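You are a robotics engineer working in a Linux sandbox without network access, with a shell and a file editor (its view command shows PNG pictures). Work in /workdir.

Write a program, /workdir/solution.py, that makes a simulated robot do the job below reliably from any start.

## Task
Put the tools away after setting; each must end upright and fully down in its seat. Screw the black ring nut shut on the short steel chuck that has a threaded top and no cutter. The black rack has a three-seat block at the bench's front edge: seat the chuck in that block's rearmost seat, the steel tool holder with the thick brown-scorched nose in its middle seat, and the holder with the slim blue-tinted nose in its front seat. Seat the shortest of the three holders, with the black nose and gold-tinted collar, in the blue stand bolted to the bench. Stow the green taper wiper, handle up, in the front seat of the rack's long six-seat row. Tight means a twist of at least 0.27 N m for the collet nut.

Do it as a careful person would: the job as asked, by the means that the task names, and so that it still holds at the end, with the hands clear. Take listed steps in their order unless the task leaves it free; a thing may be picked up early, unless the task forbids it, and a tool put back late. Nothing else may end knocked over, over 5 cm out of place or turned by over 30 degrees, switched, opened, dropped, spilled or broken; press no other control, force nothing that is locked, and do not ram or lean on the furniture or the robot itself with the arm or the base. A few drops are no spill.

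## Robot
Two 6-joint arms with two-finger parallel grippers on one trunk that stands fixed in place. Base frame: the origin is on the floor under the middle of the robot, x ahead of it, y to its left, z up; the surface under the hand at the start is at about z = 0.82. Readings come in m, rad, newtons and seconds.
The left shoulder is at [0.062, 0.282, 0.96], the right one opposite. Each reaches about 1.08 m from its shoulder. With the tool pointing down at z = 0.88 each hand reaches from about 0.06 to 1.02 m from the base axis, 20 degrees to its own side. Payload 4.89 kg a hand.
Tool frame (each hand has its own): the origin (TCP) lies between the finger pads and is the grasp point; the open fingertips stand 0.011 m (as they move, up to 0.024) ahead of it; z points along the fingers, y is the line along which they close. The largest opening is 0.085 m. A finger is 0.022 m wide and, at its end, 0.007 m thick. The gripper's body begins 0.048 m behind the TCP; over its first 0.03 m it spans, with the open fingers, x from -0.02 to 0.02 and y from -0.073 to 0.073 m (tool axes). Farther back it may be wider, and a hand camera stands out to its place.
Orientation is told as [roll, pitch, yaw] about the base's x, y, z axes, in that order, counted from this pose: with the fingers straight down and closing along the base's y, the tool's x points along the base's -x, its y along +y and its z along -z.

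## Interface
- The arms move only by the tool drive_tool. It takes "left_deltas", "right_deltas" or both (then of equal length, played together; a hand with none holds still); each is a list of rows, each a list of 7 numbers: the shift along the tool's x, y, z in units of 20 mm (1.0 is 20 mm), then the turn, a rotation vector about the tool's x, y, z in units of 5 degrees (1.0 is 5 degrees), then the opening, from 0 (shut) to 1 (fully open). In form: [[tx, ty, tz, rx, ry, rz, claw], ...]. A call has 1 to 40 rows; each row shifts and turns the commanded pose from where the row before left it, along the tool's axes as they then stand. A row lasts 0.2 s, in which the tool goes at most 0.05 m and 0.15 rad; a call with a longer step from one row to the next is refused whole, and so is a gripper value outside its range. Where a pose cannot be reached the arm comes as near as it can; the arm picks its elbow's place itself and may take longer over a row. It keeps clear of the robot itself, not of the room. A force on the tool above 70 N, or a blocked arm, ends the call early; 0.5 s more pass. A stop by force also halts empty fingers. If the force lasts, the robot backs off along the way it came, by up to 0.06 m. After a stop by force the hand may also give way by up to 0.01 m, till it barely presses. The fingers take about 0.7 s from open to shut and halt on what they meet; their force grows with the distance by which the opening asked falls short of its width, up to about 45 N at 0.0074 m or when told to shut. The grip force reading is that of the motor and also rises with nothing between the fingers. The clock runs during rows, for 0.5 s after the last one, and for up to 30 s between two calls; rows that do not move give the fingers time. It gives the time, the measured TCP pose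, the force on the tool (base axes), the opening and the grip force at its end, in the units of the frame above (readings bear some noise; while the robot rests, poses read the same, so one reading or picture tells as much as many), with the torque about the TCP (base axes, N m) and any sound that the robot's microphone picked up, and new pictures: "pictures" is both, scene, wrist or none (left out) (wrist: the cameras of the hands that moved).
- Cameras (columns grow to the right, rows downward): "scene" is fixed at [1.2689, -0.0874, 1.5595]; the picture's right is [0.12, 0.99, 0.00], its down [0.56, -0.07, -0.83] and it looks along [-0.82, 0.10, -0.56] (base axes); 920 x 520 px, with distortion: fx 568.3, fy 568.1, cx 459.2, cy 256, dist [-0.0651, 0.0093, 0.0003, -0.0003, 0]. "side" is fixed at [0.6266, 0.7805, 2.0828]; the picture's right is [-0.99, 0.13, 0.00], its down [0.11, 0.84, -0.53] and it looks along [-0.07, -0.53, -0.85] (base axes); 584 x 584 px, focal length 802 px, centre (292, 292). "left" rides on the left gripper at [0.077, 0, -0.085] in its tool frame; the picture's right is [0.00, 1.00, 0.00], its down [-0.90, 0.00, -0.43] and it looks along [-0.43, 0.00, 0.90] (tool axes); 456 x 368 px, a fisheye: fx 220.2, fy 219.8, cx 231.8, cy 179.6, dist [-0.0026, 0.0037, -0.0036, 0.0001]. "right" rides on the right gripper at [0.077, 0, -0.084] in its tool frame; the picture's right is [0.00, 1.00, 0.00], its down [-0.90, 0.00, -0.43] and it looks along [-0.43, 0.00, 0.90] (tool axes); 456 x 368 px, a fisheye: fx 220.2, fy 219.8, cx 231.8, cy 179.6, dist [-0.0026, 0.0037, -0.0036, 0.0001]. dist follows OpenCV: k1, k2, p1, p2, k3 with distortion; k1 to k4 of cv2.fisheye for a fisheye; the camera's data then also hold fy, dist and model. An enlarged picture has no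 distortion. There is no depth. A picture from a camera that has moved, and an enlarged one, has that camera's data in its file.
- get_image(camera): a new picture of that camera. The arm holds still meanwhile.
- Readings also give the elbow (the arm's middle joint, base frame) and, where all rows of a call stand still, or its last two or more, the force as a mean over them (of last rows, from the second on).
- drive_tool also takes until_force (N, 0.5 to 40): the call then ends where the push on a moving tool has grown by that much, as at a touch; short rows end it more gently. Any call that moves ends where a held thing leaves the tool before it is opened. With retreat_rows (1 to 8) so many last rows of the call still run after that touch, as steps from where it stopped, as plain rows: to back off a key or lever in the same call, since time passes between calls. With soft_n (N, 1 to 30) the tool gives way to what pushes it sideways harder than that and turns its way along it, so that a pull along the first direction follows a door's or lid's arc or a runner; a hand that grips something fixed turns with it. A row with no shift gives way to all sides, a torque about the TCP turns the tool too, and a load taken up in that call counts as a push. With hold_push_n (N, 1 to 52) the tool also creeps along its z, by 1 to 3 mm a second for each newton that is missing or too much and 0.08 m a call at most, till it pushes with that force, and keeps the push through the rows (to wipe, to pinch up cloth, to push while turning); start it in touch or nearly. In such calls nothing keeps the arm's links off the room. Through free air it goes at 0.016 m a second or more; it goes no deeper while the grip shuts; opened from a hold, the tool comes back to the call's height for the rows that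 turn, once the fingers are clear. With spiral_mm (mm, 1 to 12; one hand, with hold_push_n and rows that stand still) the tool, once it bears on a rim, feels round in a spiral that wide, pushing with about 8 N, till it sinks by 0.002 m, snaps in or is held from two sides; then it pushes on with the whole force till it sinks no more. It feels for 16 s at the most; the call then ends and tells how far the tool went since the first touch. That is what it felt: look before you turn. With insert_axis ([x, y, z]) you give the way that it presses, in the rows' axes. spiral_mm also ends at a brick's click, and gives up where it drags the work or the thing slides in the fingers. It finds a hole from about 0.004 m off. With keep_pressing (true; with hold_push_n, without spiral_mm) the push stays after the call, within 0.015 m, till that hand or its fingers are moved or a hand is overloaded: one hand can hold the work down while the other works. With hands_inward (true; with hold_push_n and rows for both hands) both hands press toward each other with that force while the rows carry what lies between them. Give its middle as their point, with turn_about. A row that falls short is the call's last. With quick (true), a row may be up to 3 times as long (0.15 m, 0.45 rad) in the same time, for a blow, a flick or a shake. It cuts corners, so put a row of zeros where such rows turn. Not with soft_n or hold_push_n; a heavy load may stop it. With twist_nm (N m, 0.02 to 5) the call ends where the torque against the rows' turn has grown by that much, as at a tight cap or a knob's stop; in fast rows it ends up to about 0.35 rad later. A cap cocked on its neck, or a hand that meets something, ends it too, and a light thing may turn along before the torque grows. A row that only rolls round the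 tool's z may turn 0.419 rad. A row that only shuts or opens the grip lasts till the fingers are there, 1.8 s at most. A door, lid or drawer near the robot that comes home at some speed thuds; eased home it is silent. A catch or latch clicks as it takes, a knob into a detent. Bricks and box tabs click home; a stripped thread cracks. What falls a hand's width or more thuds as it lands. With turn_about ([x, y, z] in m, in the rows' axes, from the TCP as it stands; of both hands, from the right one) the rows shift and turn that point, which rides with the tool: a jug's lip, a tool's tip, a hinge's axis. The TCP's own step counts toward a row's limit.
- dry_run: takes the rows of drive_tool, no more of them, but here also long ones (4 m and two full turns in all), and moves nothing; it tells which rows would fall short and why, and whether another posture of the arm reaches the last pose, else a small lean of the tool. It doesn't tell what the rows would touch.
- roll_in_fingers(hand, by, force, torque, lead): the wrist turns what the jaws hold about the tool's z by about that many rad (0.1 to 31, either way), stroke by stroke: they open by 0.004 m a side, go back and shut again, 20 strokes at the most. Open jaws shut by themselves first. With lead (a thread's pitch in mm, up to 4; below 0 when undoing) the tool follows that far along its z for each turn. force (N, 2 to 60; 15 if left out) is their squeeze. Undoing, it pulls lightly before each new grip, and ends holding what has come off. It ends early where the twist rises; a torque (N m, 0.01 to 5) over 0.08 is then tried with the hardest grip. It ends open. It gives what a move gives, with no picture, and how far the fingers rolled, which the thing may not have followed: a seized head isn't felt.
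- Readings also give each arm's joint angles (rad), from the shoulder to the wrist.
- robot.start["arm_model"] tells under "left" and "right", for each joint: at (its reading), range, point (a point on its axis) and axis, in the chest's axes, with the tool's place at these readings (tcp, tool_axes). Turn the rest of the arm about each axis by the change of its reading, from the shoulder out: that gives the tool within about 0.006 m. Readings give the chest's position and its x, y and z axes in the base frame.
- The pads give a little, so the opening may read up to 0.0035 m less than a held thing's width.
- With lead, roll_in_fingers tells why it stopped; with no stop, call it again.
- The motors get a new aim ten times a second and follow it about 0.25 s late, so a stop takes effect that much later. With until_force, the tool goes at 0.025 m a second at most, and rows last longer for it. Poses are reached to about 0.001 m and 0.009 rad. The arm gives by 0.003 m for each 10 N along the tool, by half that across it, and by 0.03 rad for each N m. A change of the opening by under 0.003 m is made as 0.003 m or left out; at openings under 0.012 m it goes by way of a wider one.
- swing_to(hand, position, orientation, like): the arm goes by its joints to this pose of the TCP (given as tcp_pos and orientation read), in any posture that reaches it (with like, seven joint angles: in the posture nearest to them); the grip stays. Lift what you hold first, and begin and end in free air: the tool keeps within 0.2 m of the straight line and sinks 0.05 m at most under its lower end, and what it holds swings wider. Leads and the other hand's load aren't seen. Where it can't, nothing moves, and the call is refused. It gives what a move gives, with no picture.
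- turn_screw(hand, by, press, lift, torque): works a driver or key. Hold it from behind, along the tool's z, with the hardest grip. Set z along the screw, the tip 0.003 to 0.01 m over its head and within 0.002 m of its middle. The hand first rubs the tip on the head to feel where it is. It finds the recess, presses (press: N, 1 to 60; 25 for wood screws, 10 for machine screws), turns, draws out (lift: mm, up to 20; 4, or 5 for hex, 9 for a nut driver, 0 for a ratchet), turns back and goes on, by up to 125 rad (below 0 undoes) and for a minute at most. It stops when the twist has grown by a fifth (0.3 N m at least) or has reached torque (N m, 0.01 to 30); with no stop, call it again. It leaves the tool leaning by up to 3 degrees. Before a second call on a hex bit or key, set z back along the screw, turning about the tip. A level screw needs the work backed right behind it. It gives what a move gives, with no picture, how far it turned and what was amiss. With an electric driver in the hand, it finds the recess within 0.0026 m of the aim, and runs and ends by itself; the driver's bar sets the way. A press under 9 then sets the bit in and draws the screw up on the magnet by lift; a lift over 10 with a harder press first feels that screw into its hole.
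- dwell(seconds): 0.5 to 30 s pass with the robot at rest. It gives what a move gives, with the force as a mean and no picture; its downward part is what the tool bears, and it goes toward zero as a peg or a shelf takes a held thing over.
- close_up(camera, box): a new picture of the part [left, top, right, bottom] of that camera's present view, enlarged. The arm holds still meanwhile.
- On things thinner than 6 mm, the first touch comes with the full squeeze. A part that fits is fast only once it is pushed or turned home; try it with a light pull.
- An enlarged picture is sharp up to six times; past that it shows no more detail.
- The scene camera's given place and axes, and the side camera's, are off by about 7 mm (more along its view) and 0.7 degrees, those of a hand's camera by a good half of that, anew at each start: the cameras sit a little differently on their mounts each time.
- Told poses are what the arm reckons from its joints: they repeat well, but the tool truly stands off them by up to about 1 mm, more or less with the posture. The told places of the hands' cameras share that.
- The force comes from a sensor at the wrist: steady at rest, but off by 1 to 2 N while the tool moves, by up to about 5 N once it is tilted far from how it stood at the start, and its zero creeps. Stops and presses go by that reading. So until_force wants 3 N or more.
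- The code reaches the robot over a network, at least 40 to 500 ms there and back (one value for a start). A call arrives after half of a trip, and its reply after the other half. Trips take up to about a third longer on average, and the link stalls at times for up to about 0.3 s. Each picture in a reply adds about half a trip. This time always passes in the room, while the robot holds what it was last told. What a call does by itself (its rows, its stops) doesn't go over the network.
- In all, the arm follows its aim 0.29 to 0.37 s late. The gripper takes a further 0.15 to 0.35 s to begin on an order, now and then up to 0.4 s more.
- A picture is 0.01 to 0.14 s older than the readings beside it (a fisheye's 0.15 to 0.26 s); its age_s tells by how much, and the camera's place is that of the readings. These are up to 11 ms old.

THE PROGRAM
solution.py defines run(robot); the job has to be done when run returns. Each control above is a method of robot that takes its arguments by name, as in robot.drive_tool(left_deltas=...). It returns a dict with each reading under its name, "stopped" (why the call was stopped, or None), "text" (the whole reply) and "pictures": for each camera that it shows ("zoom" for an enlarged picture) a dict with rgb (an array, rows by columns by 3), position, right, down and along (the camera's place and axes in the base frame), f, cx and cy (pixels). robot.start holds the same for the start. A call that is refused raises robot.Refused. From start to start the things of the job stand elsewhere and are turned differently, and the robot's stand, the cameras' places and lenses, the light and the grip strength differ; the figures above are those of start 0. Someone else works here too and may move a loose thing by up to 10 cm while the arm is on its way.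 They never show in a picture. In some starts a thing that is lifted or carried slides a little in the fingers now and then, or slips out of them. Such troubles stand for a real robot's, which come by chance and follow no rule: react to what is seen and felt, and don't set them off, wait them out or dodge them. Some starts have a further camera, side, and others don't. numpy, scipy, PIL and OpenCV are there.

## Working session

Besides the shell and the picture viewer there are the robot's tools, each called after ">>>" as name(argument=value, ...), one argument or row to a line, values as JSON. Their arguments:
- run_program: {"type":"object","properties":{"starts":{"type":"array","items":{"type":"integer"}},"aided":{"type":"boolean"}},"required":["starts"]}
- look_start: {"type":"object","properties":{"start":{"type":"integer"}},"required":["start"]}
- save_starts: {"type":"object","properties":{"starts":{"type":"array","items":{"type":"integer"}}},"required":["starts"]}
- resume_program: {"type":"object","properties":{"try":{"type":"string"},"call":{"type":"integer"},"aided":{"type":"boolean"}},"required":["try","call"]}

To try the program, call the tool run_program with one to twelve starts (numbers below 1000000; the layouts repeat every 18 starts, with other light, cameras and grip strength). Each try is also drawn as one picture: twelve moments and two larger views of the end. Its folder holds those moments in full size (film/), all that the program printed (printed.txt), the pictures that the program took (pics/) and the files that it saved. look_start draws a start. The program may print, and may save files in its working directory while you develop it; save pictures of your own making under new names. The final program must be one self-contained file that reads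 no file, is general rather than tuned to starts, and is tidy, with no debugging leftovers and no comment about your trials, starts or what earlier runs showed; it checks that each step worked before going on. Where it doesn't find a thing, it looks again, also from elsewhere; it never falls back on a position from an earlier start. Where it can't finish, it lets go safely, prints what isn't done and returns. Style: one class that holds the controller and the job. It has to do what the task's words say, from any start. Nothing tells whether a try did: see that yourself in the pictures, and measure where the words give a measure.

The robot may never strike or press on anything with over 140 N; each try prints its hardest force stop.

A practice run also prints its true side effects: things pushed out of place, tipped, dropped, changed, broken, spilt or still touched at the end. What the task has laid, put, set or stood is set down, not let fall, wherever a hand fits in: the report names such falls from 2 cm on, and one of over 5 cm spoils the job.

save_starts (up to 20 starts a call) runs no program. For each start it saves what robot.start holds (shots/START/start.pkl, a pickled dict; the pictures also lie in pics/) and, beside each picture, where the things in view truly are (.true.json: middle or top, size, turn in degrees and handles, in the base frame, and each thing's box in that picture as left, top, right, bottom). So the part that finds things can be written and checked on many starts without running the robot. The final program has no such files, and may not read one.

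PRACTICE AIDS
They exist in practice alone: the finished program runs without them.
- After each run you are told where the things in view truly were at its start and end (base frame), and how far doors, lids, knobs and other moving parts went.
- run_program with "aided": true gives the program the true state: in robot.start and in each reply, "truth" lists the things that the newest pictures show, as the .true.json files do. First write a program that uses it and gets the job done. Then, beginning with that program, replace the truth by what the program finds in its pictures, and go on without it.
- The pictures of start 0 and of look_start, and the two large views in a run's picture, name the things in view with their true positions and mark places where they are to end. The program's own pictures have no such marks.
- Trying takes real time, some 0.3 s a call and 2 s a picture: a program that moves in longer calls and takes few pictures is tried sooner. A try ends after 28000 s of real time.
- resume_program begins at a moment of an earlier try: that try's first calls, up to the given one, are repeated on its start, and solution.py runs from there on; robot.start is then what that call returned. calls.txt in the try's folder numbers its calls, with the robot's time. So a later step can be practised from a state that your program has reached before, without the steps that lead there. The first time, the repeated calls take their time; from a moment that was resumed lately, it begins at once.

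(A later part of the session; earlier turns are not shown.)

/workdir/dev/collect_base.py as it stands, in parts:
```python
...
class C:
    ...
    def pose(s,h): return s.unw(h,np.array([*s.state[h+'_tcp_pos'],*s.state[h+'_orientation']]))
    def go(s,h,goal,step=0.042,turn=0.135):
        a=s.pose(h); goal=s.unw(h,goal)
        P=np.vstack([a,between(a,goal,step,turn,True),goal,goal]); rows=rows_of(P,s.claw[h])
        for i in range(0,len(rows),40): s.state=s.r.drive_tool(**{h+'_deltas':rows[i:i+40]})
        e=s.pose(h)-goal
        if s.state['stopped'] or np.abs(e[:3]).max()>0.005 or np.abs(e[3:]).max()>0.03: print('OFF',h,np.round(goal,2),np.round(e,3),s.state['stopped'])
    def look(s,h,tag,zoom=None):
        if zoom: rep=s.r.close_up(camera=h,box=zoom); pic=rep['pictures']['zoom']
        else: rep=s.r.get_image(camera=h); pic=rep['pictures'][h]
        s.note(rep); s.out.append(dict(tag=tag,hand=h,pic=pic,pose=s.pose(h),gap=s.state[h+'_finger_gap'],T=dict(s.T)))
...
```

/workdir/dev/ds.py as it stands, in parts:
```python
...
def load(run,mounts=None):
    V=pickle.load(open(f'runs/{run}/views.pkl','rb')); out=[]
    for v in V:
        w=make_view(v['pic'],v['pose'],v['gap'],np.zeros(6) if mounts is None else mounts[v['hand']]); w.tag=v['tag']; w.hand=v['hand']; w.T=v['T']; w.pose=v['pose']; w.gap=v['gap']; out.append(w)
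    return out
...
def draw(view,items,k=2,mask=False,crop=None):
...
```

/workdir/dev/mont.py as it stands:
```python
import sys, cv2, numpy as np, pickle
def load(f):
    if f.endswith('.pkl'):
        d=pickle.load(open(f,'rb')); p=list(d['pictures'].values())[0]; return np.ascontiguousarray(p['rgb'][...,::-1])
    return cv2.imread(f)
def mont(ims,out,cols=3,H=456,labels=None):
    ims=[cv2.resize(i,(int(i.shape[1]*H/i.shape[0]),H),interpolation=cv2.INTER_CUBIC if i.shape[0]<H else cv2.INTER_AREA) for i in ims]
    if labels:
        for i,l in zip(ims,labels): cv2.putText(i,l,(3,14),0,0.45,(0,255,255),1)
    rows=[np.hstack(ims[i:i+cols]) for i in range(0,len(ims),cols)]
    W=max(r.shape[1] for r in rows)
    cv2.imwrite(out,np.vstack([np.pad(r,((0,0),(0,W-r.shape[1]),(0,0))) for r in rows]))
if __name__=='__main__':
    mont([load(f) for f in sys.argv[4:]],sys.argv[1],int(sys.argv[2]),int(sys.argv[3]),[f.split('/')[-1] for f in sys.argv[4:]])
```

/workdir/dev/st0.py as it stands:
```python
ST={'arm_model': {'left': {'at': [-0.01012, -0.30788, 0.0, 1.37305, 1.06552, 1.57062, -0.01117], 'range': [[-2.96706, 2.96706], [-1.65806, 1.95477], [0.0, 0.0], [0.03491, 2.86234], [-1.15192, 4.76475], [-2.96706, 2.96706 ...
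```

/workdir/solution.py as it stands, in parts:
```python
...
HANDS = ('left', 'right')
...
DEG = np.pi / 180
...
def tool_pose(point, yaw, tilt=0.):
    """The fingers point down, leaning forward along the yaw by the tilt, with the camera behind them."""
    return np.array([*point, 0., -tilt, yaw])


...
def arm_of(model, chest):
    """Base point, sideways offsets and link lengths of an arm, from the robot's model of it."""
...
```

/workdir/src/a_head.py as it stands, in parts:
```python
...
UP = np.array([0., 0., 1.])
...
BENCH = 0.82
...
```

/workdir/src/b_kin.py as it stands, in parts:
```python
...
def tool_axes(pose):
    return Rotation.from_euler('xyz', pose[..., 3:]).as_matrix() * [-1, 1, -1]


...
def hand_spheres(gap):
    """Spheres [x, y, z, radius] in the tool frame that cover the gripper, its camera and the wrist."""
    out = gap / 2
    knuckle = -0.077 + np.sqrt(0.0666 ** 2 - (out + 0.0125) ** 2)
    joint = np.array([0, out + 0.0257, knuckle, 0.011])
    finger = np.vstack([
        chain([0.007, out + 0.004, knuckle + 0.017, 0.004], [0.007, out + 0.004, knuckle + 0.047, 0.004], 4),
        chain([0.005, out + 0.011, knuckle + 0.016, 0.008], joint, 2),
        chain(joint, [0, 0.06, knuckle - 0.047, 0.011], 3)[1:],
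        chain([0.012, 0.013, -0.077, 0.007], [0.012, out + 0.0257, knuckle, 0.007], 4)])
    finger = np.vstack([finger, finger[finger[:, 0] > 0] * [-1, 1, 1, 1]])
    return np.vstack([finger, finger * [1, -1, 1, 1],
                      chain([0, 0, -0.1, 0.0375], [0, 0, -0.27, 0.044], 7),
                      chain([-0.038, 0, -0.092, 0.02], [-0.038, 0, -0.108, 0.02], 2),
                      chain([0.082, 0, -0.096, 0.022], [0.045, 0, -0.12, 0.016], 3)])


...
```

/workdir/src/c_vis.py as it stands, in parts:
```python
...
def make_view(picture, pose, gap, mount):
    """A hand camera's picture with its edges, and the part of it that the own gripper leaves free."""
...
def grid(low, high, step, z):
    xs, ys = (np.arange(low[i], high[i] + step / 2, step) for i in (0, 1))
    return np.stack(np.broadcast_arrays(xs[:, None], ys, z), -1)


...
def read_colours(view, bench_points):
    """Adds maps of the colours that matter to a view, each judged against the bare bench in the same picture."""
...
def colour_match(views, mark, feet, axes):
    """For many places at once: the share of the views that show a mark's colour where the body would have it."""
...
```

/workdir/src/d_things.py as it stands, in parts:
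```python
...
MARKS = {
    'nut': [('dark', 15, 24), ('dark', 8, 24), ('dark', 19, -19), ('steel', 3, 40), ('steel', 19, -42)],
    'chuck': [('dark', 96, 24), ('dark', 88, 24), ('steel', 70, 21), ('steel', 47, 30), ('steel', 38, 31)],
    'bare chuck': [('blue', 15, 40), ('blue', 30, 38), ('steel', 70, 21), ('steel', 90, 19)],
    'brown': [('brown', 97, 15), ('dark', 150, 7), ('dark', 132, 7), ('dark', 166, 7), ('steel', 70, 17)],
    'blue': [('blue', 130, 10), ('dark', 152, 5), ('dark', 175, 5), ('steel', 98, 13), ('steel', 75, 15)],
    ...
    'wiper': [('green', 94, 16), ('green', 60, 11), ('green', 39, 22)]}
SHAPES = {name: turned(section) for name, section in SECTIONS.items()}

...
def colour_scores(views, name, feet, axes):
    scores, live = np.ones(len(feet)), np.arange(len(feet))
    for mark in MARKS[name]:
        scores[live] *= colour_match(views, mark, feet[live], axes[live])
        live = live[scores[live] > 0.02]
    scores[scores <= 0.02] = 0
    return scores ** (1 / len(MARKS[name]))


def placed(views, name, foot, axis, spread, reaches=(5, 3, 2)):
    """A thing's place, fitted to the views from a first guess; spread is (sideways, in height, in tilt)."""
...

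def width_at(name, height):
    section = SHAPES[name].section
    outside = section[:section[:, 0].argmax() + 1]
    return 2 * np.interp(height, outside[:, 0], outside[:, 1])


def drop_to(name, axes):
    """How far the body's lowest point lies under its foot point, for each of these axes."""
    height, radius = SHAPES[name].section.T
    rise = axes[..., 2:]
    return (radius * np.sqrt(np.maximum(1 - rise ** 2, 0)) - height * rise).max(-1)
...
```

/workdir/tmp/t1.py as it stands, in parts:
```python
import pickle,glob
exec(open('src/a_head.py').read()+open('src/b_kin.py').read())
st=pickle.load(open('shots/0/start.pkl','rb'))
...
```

View /workdir/tmp/m.png

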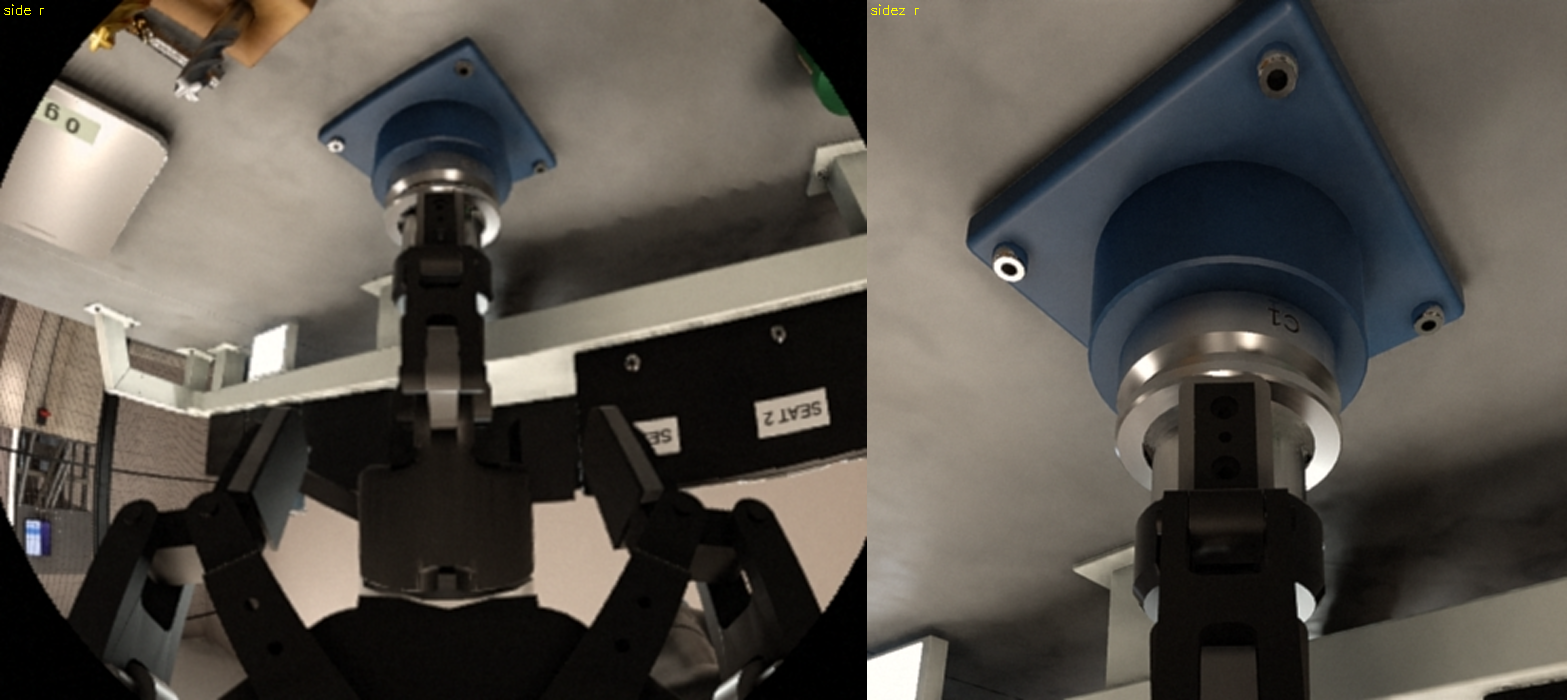

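```bash
cd /workdir; cat > dev/x1.py <<'EOF'
def show(s,tag):
    s.look('left',tag); l=s.state; n,c=s.T['nut'],s.T['chuck']
    print(tag,l['left_tcp_pos'],round(np.degrees(l['left_orientation'][2]),1),'F',l['left_contact_force'],'T',l['left_wrist_torque'],'gap',l['left_finger_gap'],'nut',n['yaw'],'rel',(n['yaw']-c['yaw'])%360,(l['stopped'] or '')[:40])
def dr(s,rows,**o): s.state=s.r.drive_tool(left_deltas=rows,**o)
def run(robot):
    s=C.__new__(C); s.r=robot; s.state=robot.start; s.claw=dict(left=0.,right=1.); s.T={}; s.out=[]
    st=ST
    s.arms={h:arm_of(st['arm_model'][h],np.array(st['chest position'])) for h in HANDS}
    show(s,'open')
    s.claw['left']=0.064/0.085
    p=tool_pose([0.72,0.12,0.975],140*DEG); s.go('left',p)
    c=s.claw['left']=0.029/0.085
    Z=[0,0,0,0,0,0,c]; dr(s,[Z]); s.go('left',p)
    dr(s,[[0,0,0.1,0,0,0,c]]*15,until_force=5); show(s,'touch')
    for push,sign in ((30,1),(40,1),(50,1),(50,-1),(50,-1)):
        dr(s,[Z]*12+[[0,0,0,0,0,0.1*sign,c]]*16+[Z]*3,hold_push_n=push); show(s,'push%d %d'%(push,sign))
        q=s.pose('left'); q[2]=0.968; s.go('left',q); show(s,' up')
        dr(s,[[0,0,0.1,0,0,0,c]]*15,until_force=5)
    s.go('left',p)
EOF
cat src/[a-b]_*.py dev/collect_base.py dev/st0.py dev/x1.py > solution.py
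```

```text
(no output)
```

>>> resume_program(
  try="010_start0",
  call=83,
  aided=true,
)

```text
start 0: the program ran to its end; ended at 238 s after 32 calls; force stops 0; side effects: none; picture: runs/012_start0/film.png
truly, at the start (base frame, m): collet chuck middle [0.72, 0.12, 0.882], turned -90.0 degrees; taper wiper middle [0.467, 0.138, 0.873], turned 21.0 degrees; rack seat 7 top [0.47, 0.455, 1.008], turned -90.0 degrees; rack seat 3 top [0.654, 0.317, 1.008], turned -90.0 degrees; tool holder middle [0.523, -0.378, 0.907], turned 161.0 degrees; rack seat 2 top [0.549, 0.311, 1.008], turned -90.0 degrees; tool holder middle [0.513, -0.161, 0.912], turned 80.0 degrees; rack seat 1 top [0.462, 0.303, 1.008], turned -90.0 degrees; tool holder middle [0.546, 0.008, 0.897], turned 134.0 degrees; assembly stand top [0.72, 0.12, 0.832], turned -90.0 degrees
truly, at the end (base frame, m): collet chuck middle [0.72, 0.12, 0.882], turned -88.0 degrees; taper wiper middle [0.467, 0.138, 0.873], turned 21.0 degrees; rack seat 7 top [0.47, 0.455, 1.008], turned -90.0 degrees; rack seat 3 top [0.654, 0.317, 1.008], turned -90.0 degrees; tool holder middle [0.523, -0.378, 0.907], turned 161.0 degrees; rack seat 2 top [0.549, 0.311, 1.008], turned -90.0 degrees; tool holder middle [0.513, -0.161, 0.912], turned 80.0 degrees; rack seat 1 top [0.462, 0.303, 1.008], turned -90.0 degrees; tool holder middle [0.546, 0.008, 0.897], turned 134.0 degrees; assembly stand top [0.72, 0.12, 0.832], turned -90.0 degrees; collet nut middle [0.72, 0.12, 0.928], turned 96.0 degrees; 12 mm end mill middle [0.72, -0.023, 0.869], turned -90.0 degrees; 12 mm end mill middle [0.72, -0.061, 0.869], turned -70.0 degrees; worn 12 mm end mill middle [0.781, -0.046, 0.826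], turned -4.0 degrees; end mill block middle [0.72, -0.08, 0.838], turned -90.0 degrees; 12 mm end mill middle [0.72, -0.099, 0.869], turned -50.0 degrees
open [0.7205, 0.1196, 0.9382] 85.1 F [-0.1, 0.7, 0.5] T [-0.11, -0.02, 0.01] gap 0.0641 nut 92.0 rel 180.0 
touch [0.7201, 0.1194, 0.9622] 140.1 F [0.3, 0.5, 0.9] T [-0.09, -0.01, 0.01] gap 0.0288 nut 92.0 rel 180.0 stopped in row 10 (left hand): the force
push30 1 [0.7208, 0.1191, 0.9622] 132.9 F [-0.9, -0.8, 29.8] T [-0.2, 0.26, 0.31] gap 0.0295 nut 89.0 rel 177.0 
OFF left [0.72 0.12 0.97 0.   0.   2.32] [ 0.001  0.    -0.006 -0.002  0.001 -0.005] None
 up [0.7216, 0.1192, 0.9623] 132.6 F [1.4, -1.2, 20.0] T [-0.05, 0.17, 0.2] gap 0.0293 nut 89.0 rel 177.0 
push40 1 [0.7207, 0.1188, 0.9621] 125.1 F [-1.3, -0.4, 39.9] T [-0.03, 0.4, 0.4] gap 0.03 nut 84.0 rel 172.0 
OFF left [0.72 0.12 0.97 0.   0.   2.18] [ 0.001  0.    -0.006 -0.004 -0.002 -0.009] stopped in row 3 (left hand): the held thing left the tool; the commanded pose is now the measured one
 up [0.7219, 0.1188, 0.9624] 124.6 F [0.6, 1.7, 5.5] T [-0.05, 0.12, 0.0] gap 0.0288 nut 84.0 rel 172.0 stopped in row 3 (left hand): the held t
push50 1 [0.722, 0.1175, 0.9619] 117.5 F [-6.3, 0.8, 49.8] T [-0.12, 0.66, 0.44] gap 0.0307 nut 82.0 rel 170.0 
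OFF left [ 0.72  0.12  0.97 -0.    0.01  2.05] [-0.    -0.    -0.006 -0.004  0.005 -0.007] None
 up [0.7219, 0.1173, 0.9621] 117.1 F [-2.0, -2.7, 36.8] T [0.0, 0.43, 0.31] gap 0.03 nut 82.0 rel 170.0 
push50 -1 [0.7221, 0.1183, 0.9622] 123.8 F [-5.9, 1.5, 50.2] T [0.0, 0.6, -0.34] gap 0.0307 nut 89.0 rel 177.0 
OFF left [ 0.72  0.12  0.97 -0.    0.01  2.16] [ 0.001  0.    -0.006 -0.002  0.001  0.002] stopped in row 3 (left hand): the held thing left the tool; the commanded pose is now the measured one
 up [0.7234, 0.1186, 0.9624] 123.9 F [-0.2, 2.1, 5.0] T [-0.07, 0.12, -0.05] gap 0.0288 nut 89.0 rel 177.0 stopped in row 3 (left hand): the held t
push50 -1 [0.7232, 0.1187, 0.9619] 131.6 F [-8.6, 4.6, 49.8] T [0.12, 0.72, -0.23] gap 0.0307 nut 96.0 rel 184.0 
OFF left [ 0.72  0.12  0.97 -0.01  0.01  2.3 ] [ 0.     0.    -0.006  0.     0.002 -0.   ] None
 up [0.7235, 0.1189, 0.962] 131.6 F [-4.5, 3.1, 37.7] T [-0.03, 0.55, -0.17] gap 0.0305 nut 96.0 rel 184.0
```

```bash
cd /workdir; cat >> dev/ds.py <<'EOF'
def loadrun(run):
    W=pickle.load(open(f'runs/{run}/world.pkl','rb')); V=pickle.load(open(f'runs/{run}/views.pkl','rb'))
    def get(i):
        v=V[i]; w=make_view(v['pic'],v['pose'],v['gap'],W['mount'][v['hand']]); w.raw=v; w.T=v['T']; w.tag=v['tag']
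        if W['front'] is not None: read_colours(w,grid(W['front'][:2]+(-0.06,-0.8),W['front'][:2]+(0.4,-0.1),0.01,BENCH).reshape(-1,3))
        return w
    return W,V,get
np.set_printoptions(suppress=True,linewidth=200,precision=3)
EOF
cat > tmp/a1.py <<'EOF'
exec(open('dev/ds.py').read())
W,V,get=loadrun('010_start3')
ims=[]
for i,n in ((25,'chuck'),(26,'chuck'),(27,'chuck'),(29,'chuck'),(41,'brown'),(47,'brown')):
    v=get(i); t=v.T[n]; foot=np.r_[t['centre'][:2],t['foot_top_z'][0]]
    p=placed([v],n,foot,UP,(0.001,0.001,0.01),(8,4,2))
    print(i,n,p.edges,p.foot-foot,[round(float(colour_match([v],m,p.foot[None],p.axis[None])[0]),2) for m in MARKS[n]])
    ims.append(draw(v,[(SHAPES[n],p.foot,p.axis)],2))
mont(ims,'tmp/m.png',3,480)
EOF
python tmp/a1.py
```

```text
25 chuck 0.5358247899827498 [ 0. -0. -0.] [0.91, 0.91, 0.65, 0.91, 0.0]
26 chuck 0.5431652599366553 [-0. -0. -0.] [0.91, 0.91, 0.5, 0.91, 0.16]
27 chuck 0.5375981064407879 [-0. -0. -0.] [0.91, 0.91, 0.24, 0.91, 0.0]
29 chuck 0.5322828169953 [-0. -0. -0.] [0.91, 0.91, 0.0, 0.91, 0.07]
41 brown 0.40928615281635083 [-0.    -0.001 -0.001] [0.91, 0.91, 0.91, 0.12, 0.91]
47 brown 0.3982987228203647 [-0.001  0.001 -0.001] [0.91, 0.91, 0.91, 0.91, 0.91]
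```

View /workdir/tmp/m.png

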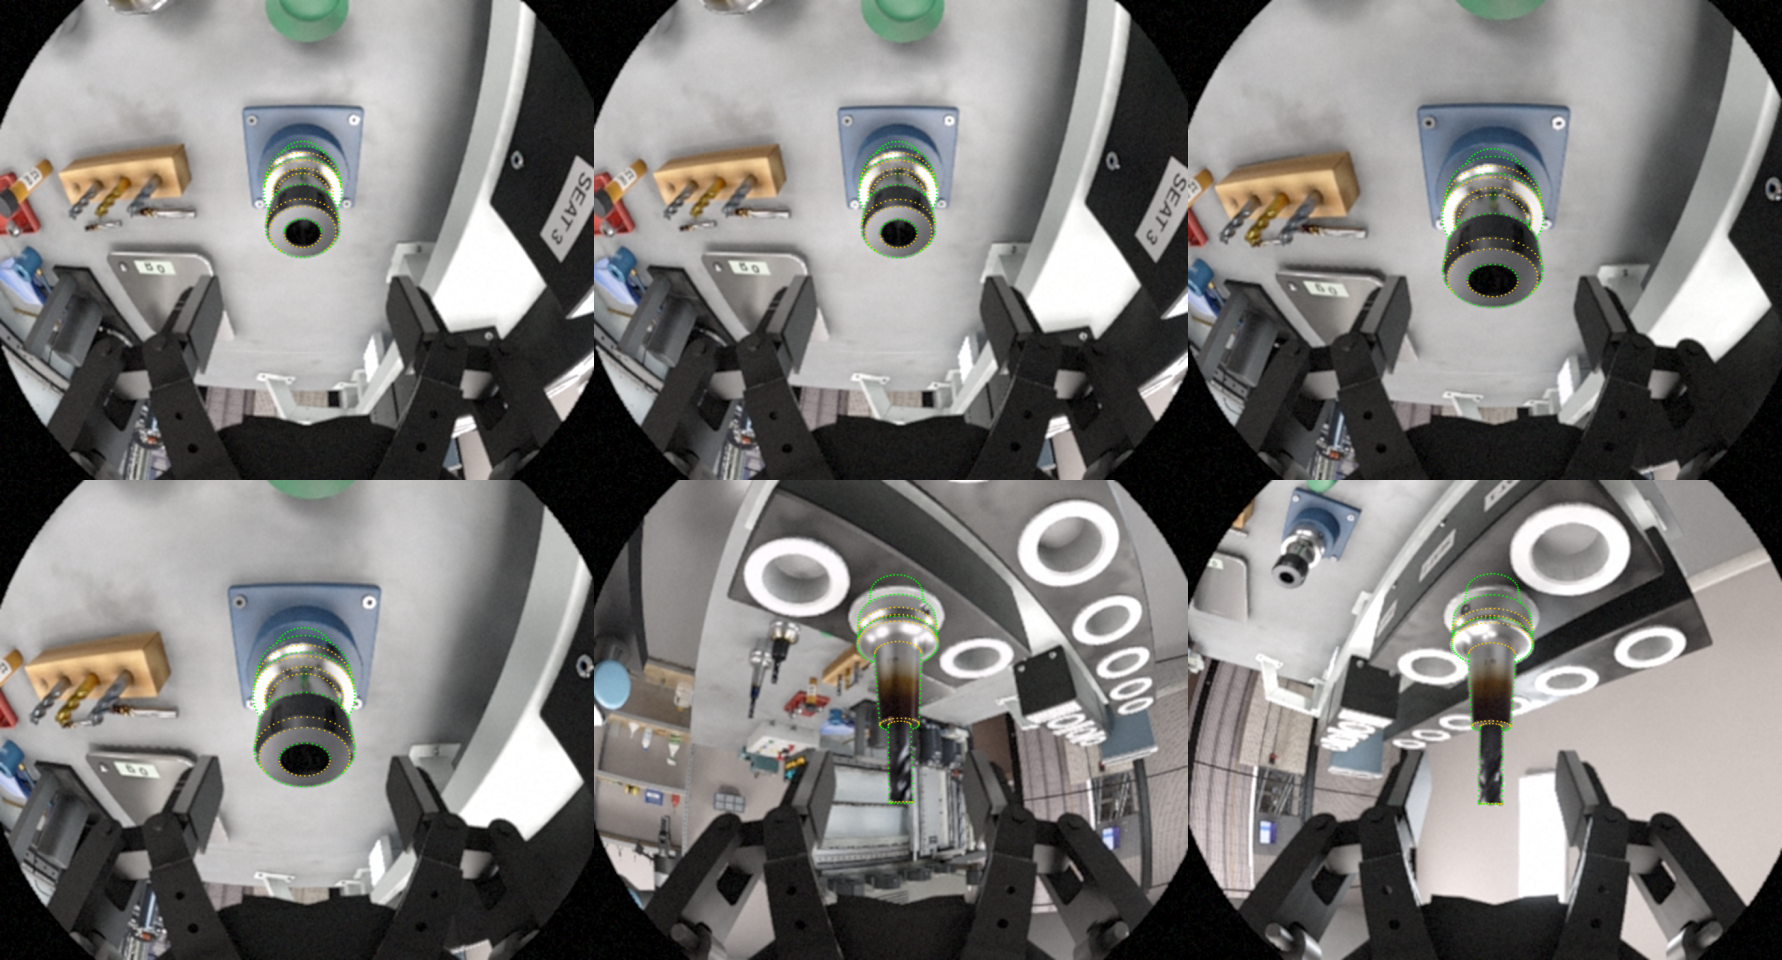

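```bash
cd /workdir; cp -r src tmp/src_old; python - <<'EOF'
import re
def sub(f,a,b,n=1):
    s=open(f).read(); assert a in s,(f,a); open(f,'w').write(s.replace(a,b) if n==0 else s.replace(a,b,n))
f='src/b_kin.py'
sub(f,"knuckle = -0.077 + np.sqrt(0.0666 ** 2 - (out + 0.0125) ** 2)","knuckle = -0.0835 + np.sqrt(0.0575 ** 2 - (out - 0.0055) ** 2)")
sub(f,"[0.012, out + 0.0257, knuckle, 0.007], 4)])","[0.012, out + 0.008, knuckle + 0.0065, 0.007], 4)])")
f='src/d_things.py'
sub(f,'''    for mark in MARKS[name]:
        scores[live] *= colour_match(views, mark, feet[live], axes[live])
''','''    for i, mark in enumerate(MARKS[name]):
        scores[live] *= np.maximum(colour_match(views, mark, feet[live], axes[live]), GLINT if i else 0)
''')
sub(f,"SHAPES = {name","GLINT = 0.1     # what a lesser mark still counts where a reflection hides its colour\nSHAPES = {name")
sub(f,'''def width_at(name, height):
    section = SHAPES[name].section
    outside = section[:section[:, 0].argmax() + 1]
    return 2 * np.interp(height, outside[:, 0], outside[:, 1])
''','''def width_at(name, height):
    """The opening of fingers that grip a thing at this height."""
    section = SHAPES[name].section
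    outside = section[:section[:, 0].argmax() + 1]
    return 2 * np.interp(np.add.outer(height, np.linspace(-0.013, 0.007, 11)), *outside.T).max(-1)


def middle_of(thing):
    return thing.foot + thing.axis * SHAPES[thing.name].height / 2
''')
EOF
cat > tmp/a2.py <<'EOF'
exec(open('dev/ds.py').read())
W,V,get=loadrun('010_start0')
ims=[]
for i,v in enumerate(V):
    if v['held']:
        w=get(i); h=v['held2']; A=tool_axes(v['pose'])
        print(i,h['name'],v['gap'],width_at(h['name'],-h['foot']@h['axis']))
        ims.append(draw(w,[(SHAPES[h['name']],v['pose'][:3]+A@h['foot'],A@h['axis'])],2,mask=True))
mont(ims,'tmp/m.png',3,480)
EOF
python tmp/a2.py; cat tmp/t9.py
```

```text
24 nut 0.0492 0.04955843363863511
28 chuck 0.0497 0.04955034329839909
34 brown 0.0324 0.03169132142084117
40 blue 0.0257 0.024462306759983038
46 black 0.0341 0.03294929795171213
52 wiper 0.0331 0.03331104768768227
exec(open('dev/ds.py').read())
np.set_printoptions(suppress=True,linewidth=200)
M=pickle.load(open('tmp/mounts.pkl','rb')); ims=[]
for r in RUNS:
    V=load(r,M[r]); W=[v for v in V if v.tag=='survey']; T=W[-1].T; s1=tr(T,'rack seat 1',0)
    pts=grid(s1+[-0.06,-0.75,0],s1+[0.4,-0.1,0],0.01,BENCH).reshape(-1,3)
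    for v in V: read_colours(v,pts)
    print(r,end=' '); t=time.time()
    for n in ('brown','blue','black','wiper','nut','bare chuck'):
        z=0.833 if n=='bare chuck' else 0.82
        P=tr(V[-1].T,n.replace('bare ',''),z)
        feet=grid(s1+[-0.1,-0.85,0],s1+[0.45,-0.08,0],0.004,z).reshape(-1,3)
        a=search(W,n,feet,UP+0*feet,(0.005,1e-4,1e-4))
        feet=feet[np.linalg.norm(feet-P,axis=1)>0.03]; b=search(W,n,feet,UP+0*feet,(0.005,1e-4,1e-4))
        print(f'| {n[:5]} {a.score:.2f} e{np.linalg.norm(a.foot-P)*1000:.1f}',f'({b.score:.2f} d{np.linalg.norm(b.foot-P)*1000:.0f})' if b else '()',end=' ')
    cells=grid(s1+[-0.08,-1.0,0],s1+[0.6,-0.03,0],0.01,BENCH)
    H=carve([v for v in V if v.tag in('start','cal','survey')],cells.reshape(-1,3)).reshape(cells.shape[:2])
    ims.append(cv2.resize(cv2.applyColorMap((H/0.25*255).clip(0,255).astype('u1'),cv2.COLORMAP_TURBO),None,fx=5,fy=5,interpolation=0))
    print(round(time.time()-t,1))
mont(ims,'tmp/m.png',4,345)
```

View /workdir/tmp/m.png

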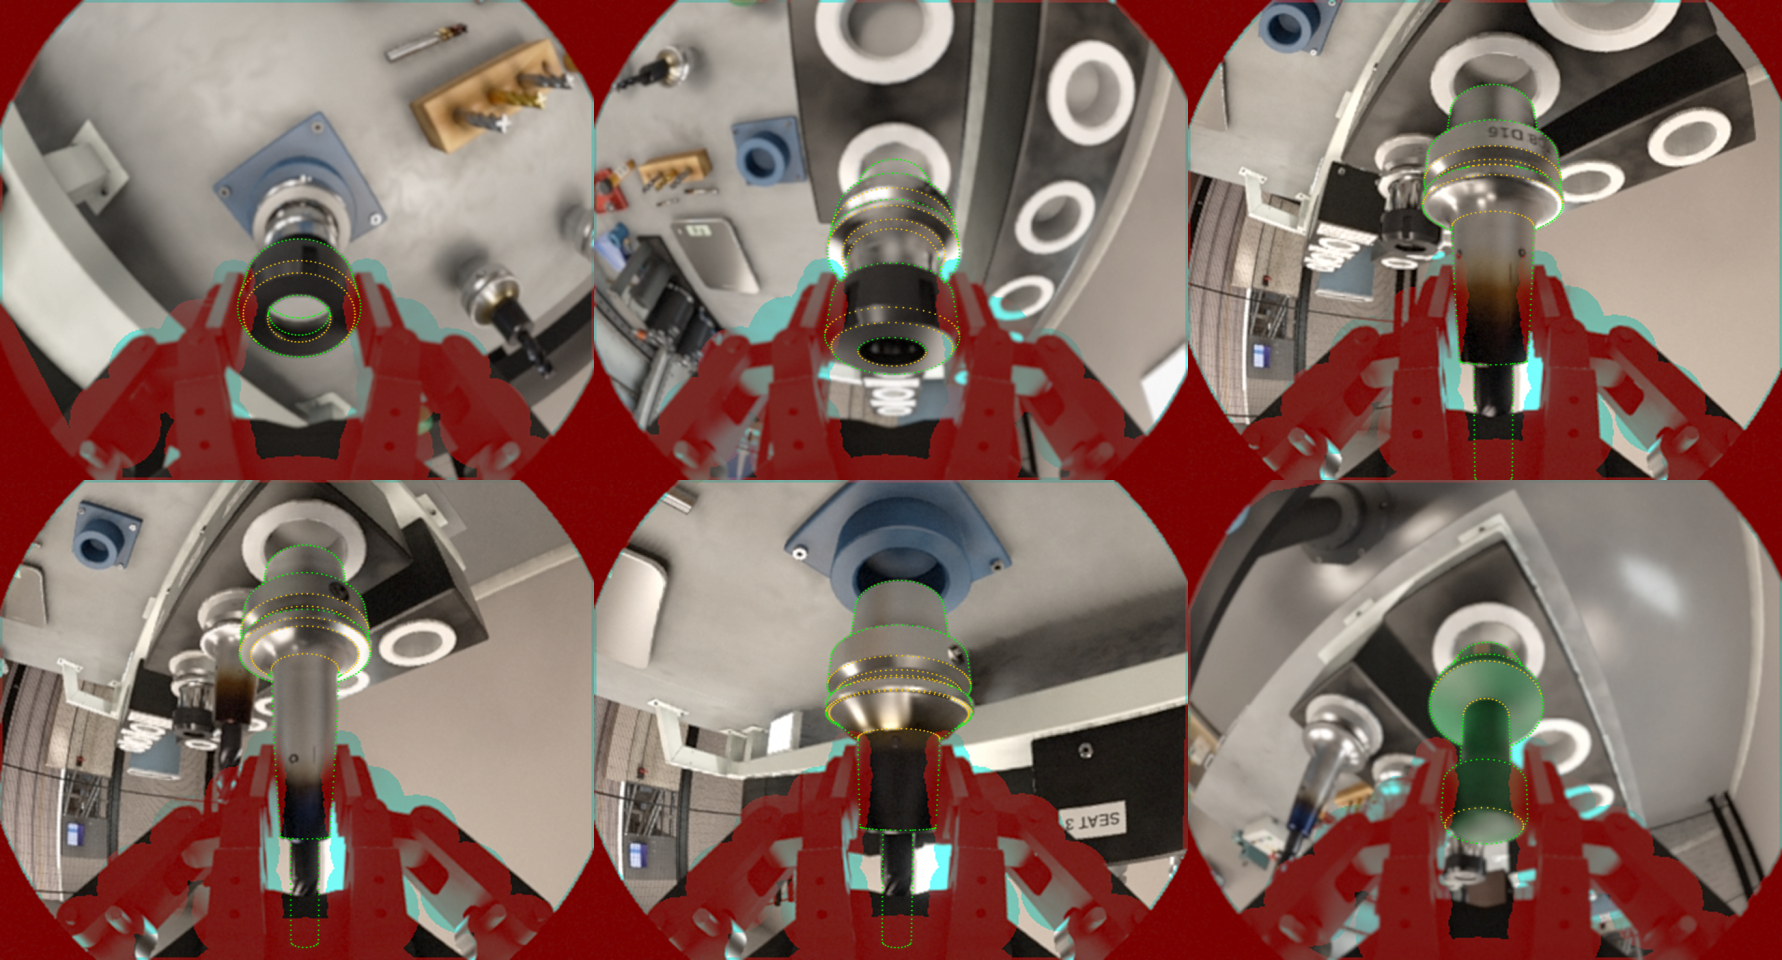

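```bash
cd /workdir; time python tmp/t9.py
```

```text
008_start0 | brown 0.40 e1.9 (0.00 d371) | blue 0.42 e1.5 (0.08 d438) | black 0.41 e2.2 (0.13 d529) | wiper 0.57 e1.7 (0.09 d27) | nut 0.39 e2.0 (0.15 d336) | bare  0.36 e1.9 (0.20 d26) 2.6
008_start1 | brown 0.40 e0.7 (0.00 d327) | blue 0.43 e1.0 (0.09 d338) | black 0.42 e1.9 (0.13 d486) | wiper 0.53 e1.8 (0.10 d30) | nut 0.46 e1.2 (0.14 d336) | bare  0.31 e2.1 (0.17 d34) 2.3
008_start2 | brown 0.38 e2.5 () | blue 0.36 e2.7 (0.07 d456) | black 0.33 e1.6 (0.19 d242) | wiper 0.52 e2.1 (0.08 d27) | nut 0.32 e2.6 (0.18 d334) | bare  0.33 e1.3 (0.14 d36) 2.3
008_start7 | brown 0.42 e1.8 (0.07 d316) | blue 0.47 e1.4 (0.09 d429) | black 0.48 e0.8 (0.15 d504) | wiper 0.58 e1.3 (0.10 d29) | nut 0.48 e1.2 (0.18 d335) | bare  0.42 e0.4 (0.20 d31) 2.5
008_start11 | brown 0.34 e1.6 () | blue 0.41 e1.7 (0.07 d435) | black 0.35 e1.4 (0.13 d575) | wiper 0.51 e1.9 (0.09 d30) | nut 0.43 e1.8 (0.14 d364) | bare  0.32 e1.1 (0.14 d38) 2.3
008_start14 | brown 0.38 e2.2 (0.00 d336) | blue 0.45 e1.7 (0.09 d429) | black 0.44 e2.4 (0.14 d459) | wiper 0.58 e1.7 (0.08 d29) | nut 0.46 e2.5 (0.16 d337) | bare  0.39 e2.9 (0.16 d39) 2.4
008_start17 | brown 0.41 e0.5 (0.00 d225) | blue 0.43 e0.3 (0.08 d422) | black 0.42 e0.9 (0.19 d241) | wiper 0.53 e0.7 (0.08 d28) | nut 0.37 e0.0 (0.16 d335) | bare  0.38 e0.9 (0.15 d35) 2.4
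008_start30 | brown 0.44 e1.3 (0.00 d306) | blue 0.43 e1.6 (0.08 d340) | black 0.39 e2.2 (0.14 d443) | wiper 0.57 e2.5 (0.09 d29) | nut 0.39 e2.0 (0.13 d367) | bare  0.38 e2.8 (0.17 d34) 2.3
real	0m27.054s
user	0m26.610s
sys	0m0.600s
```

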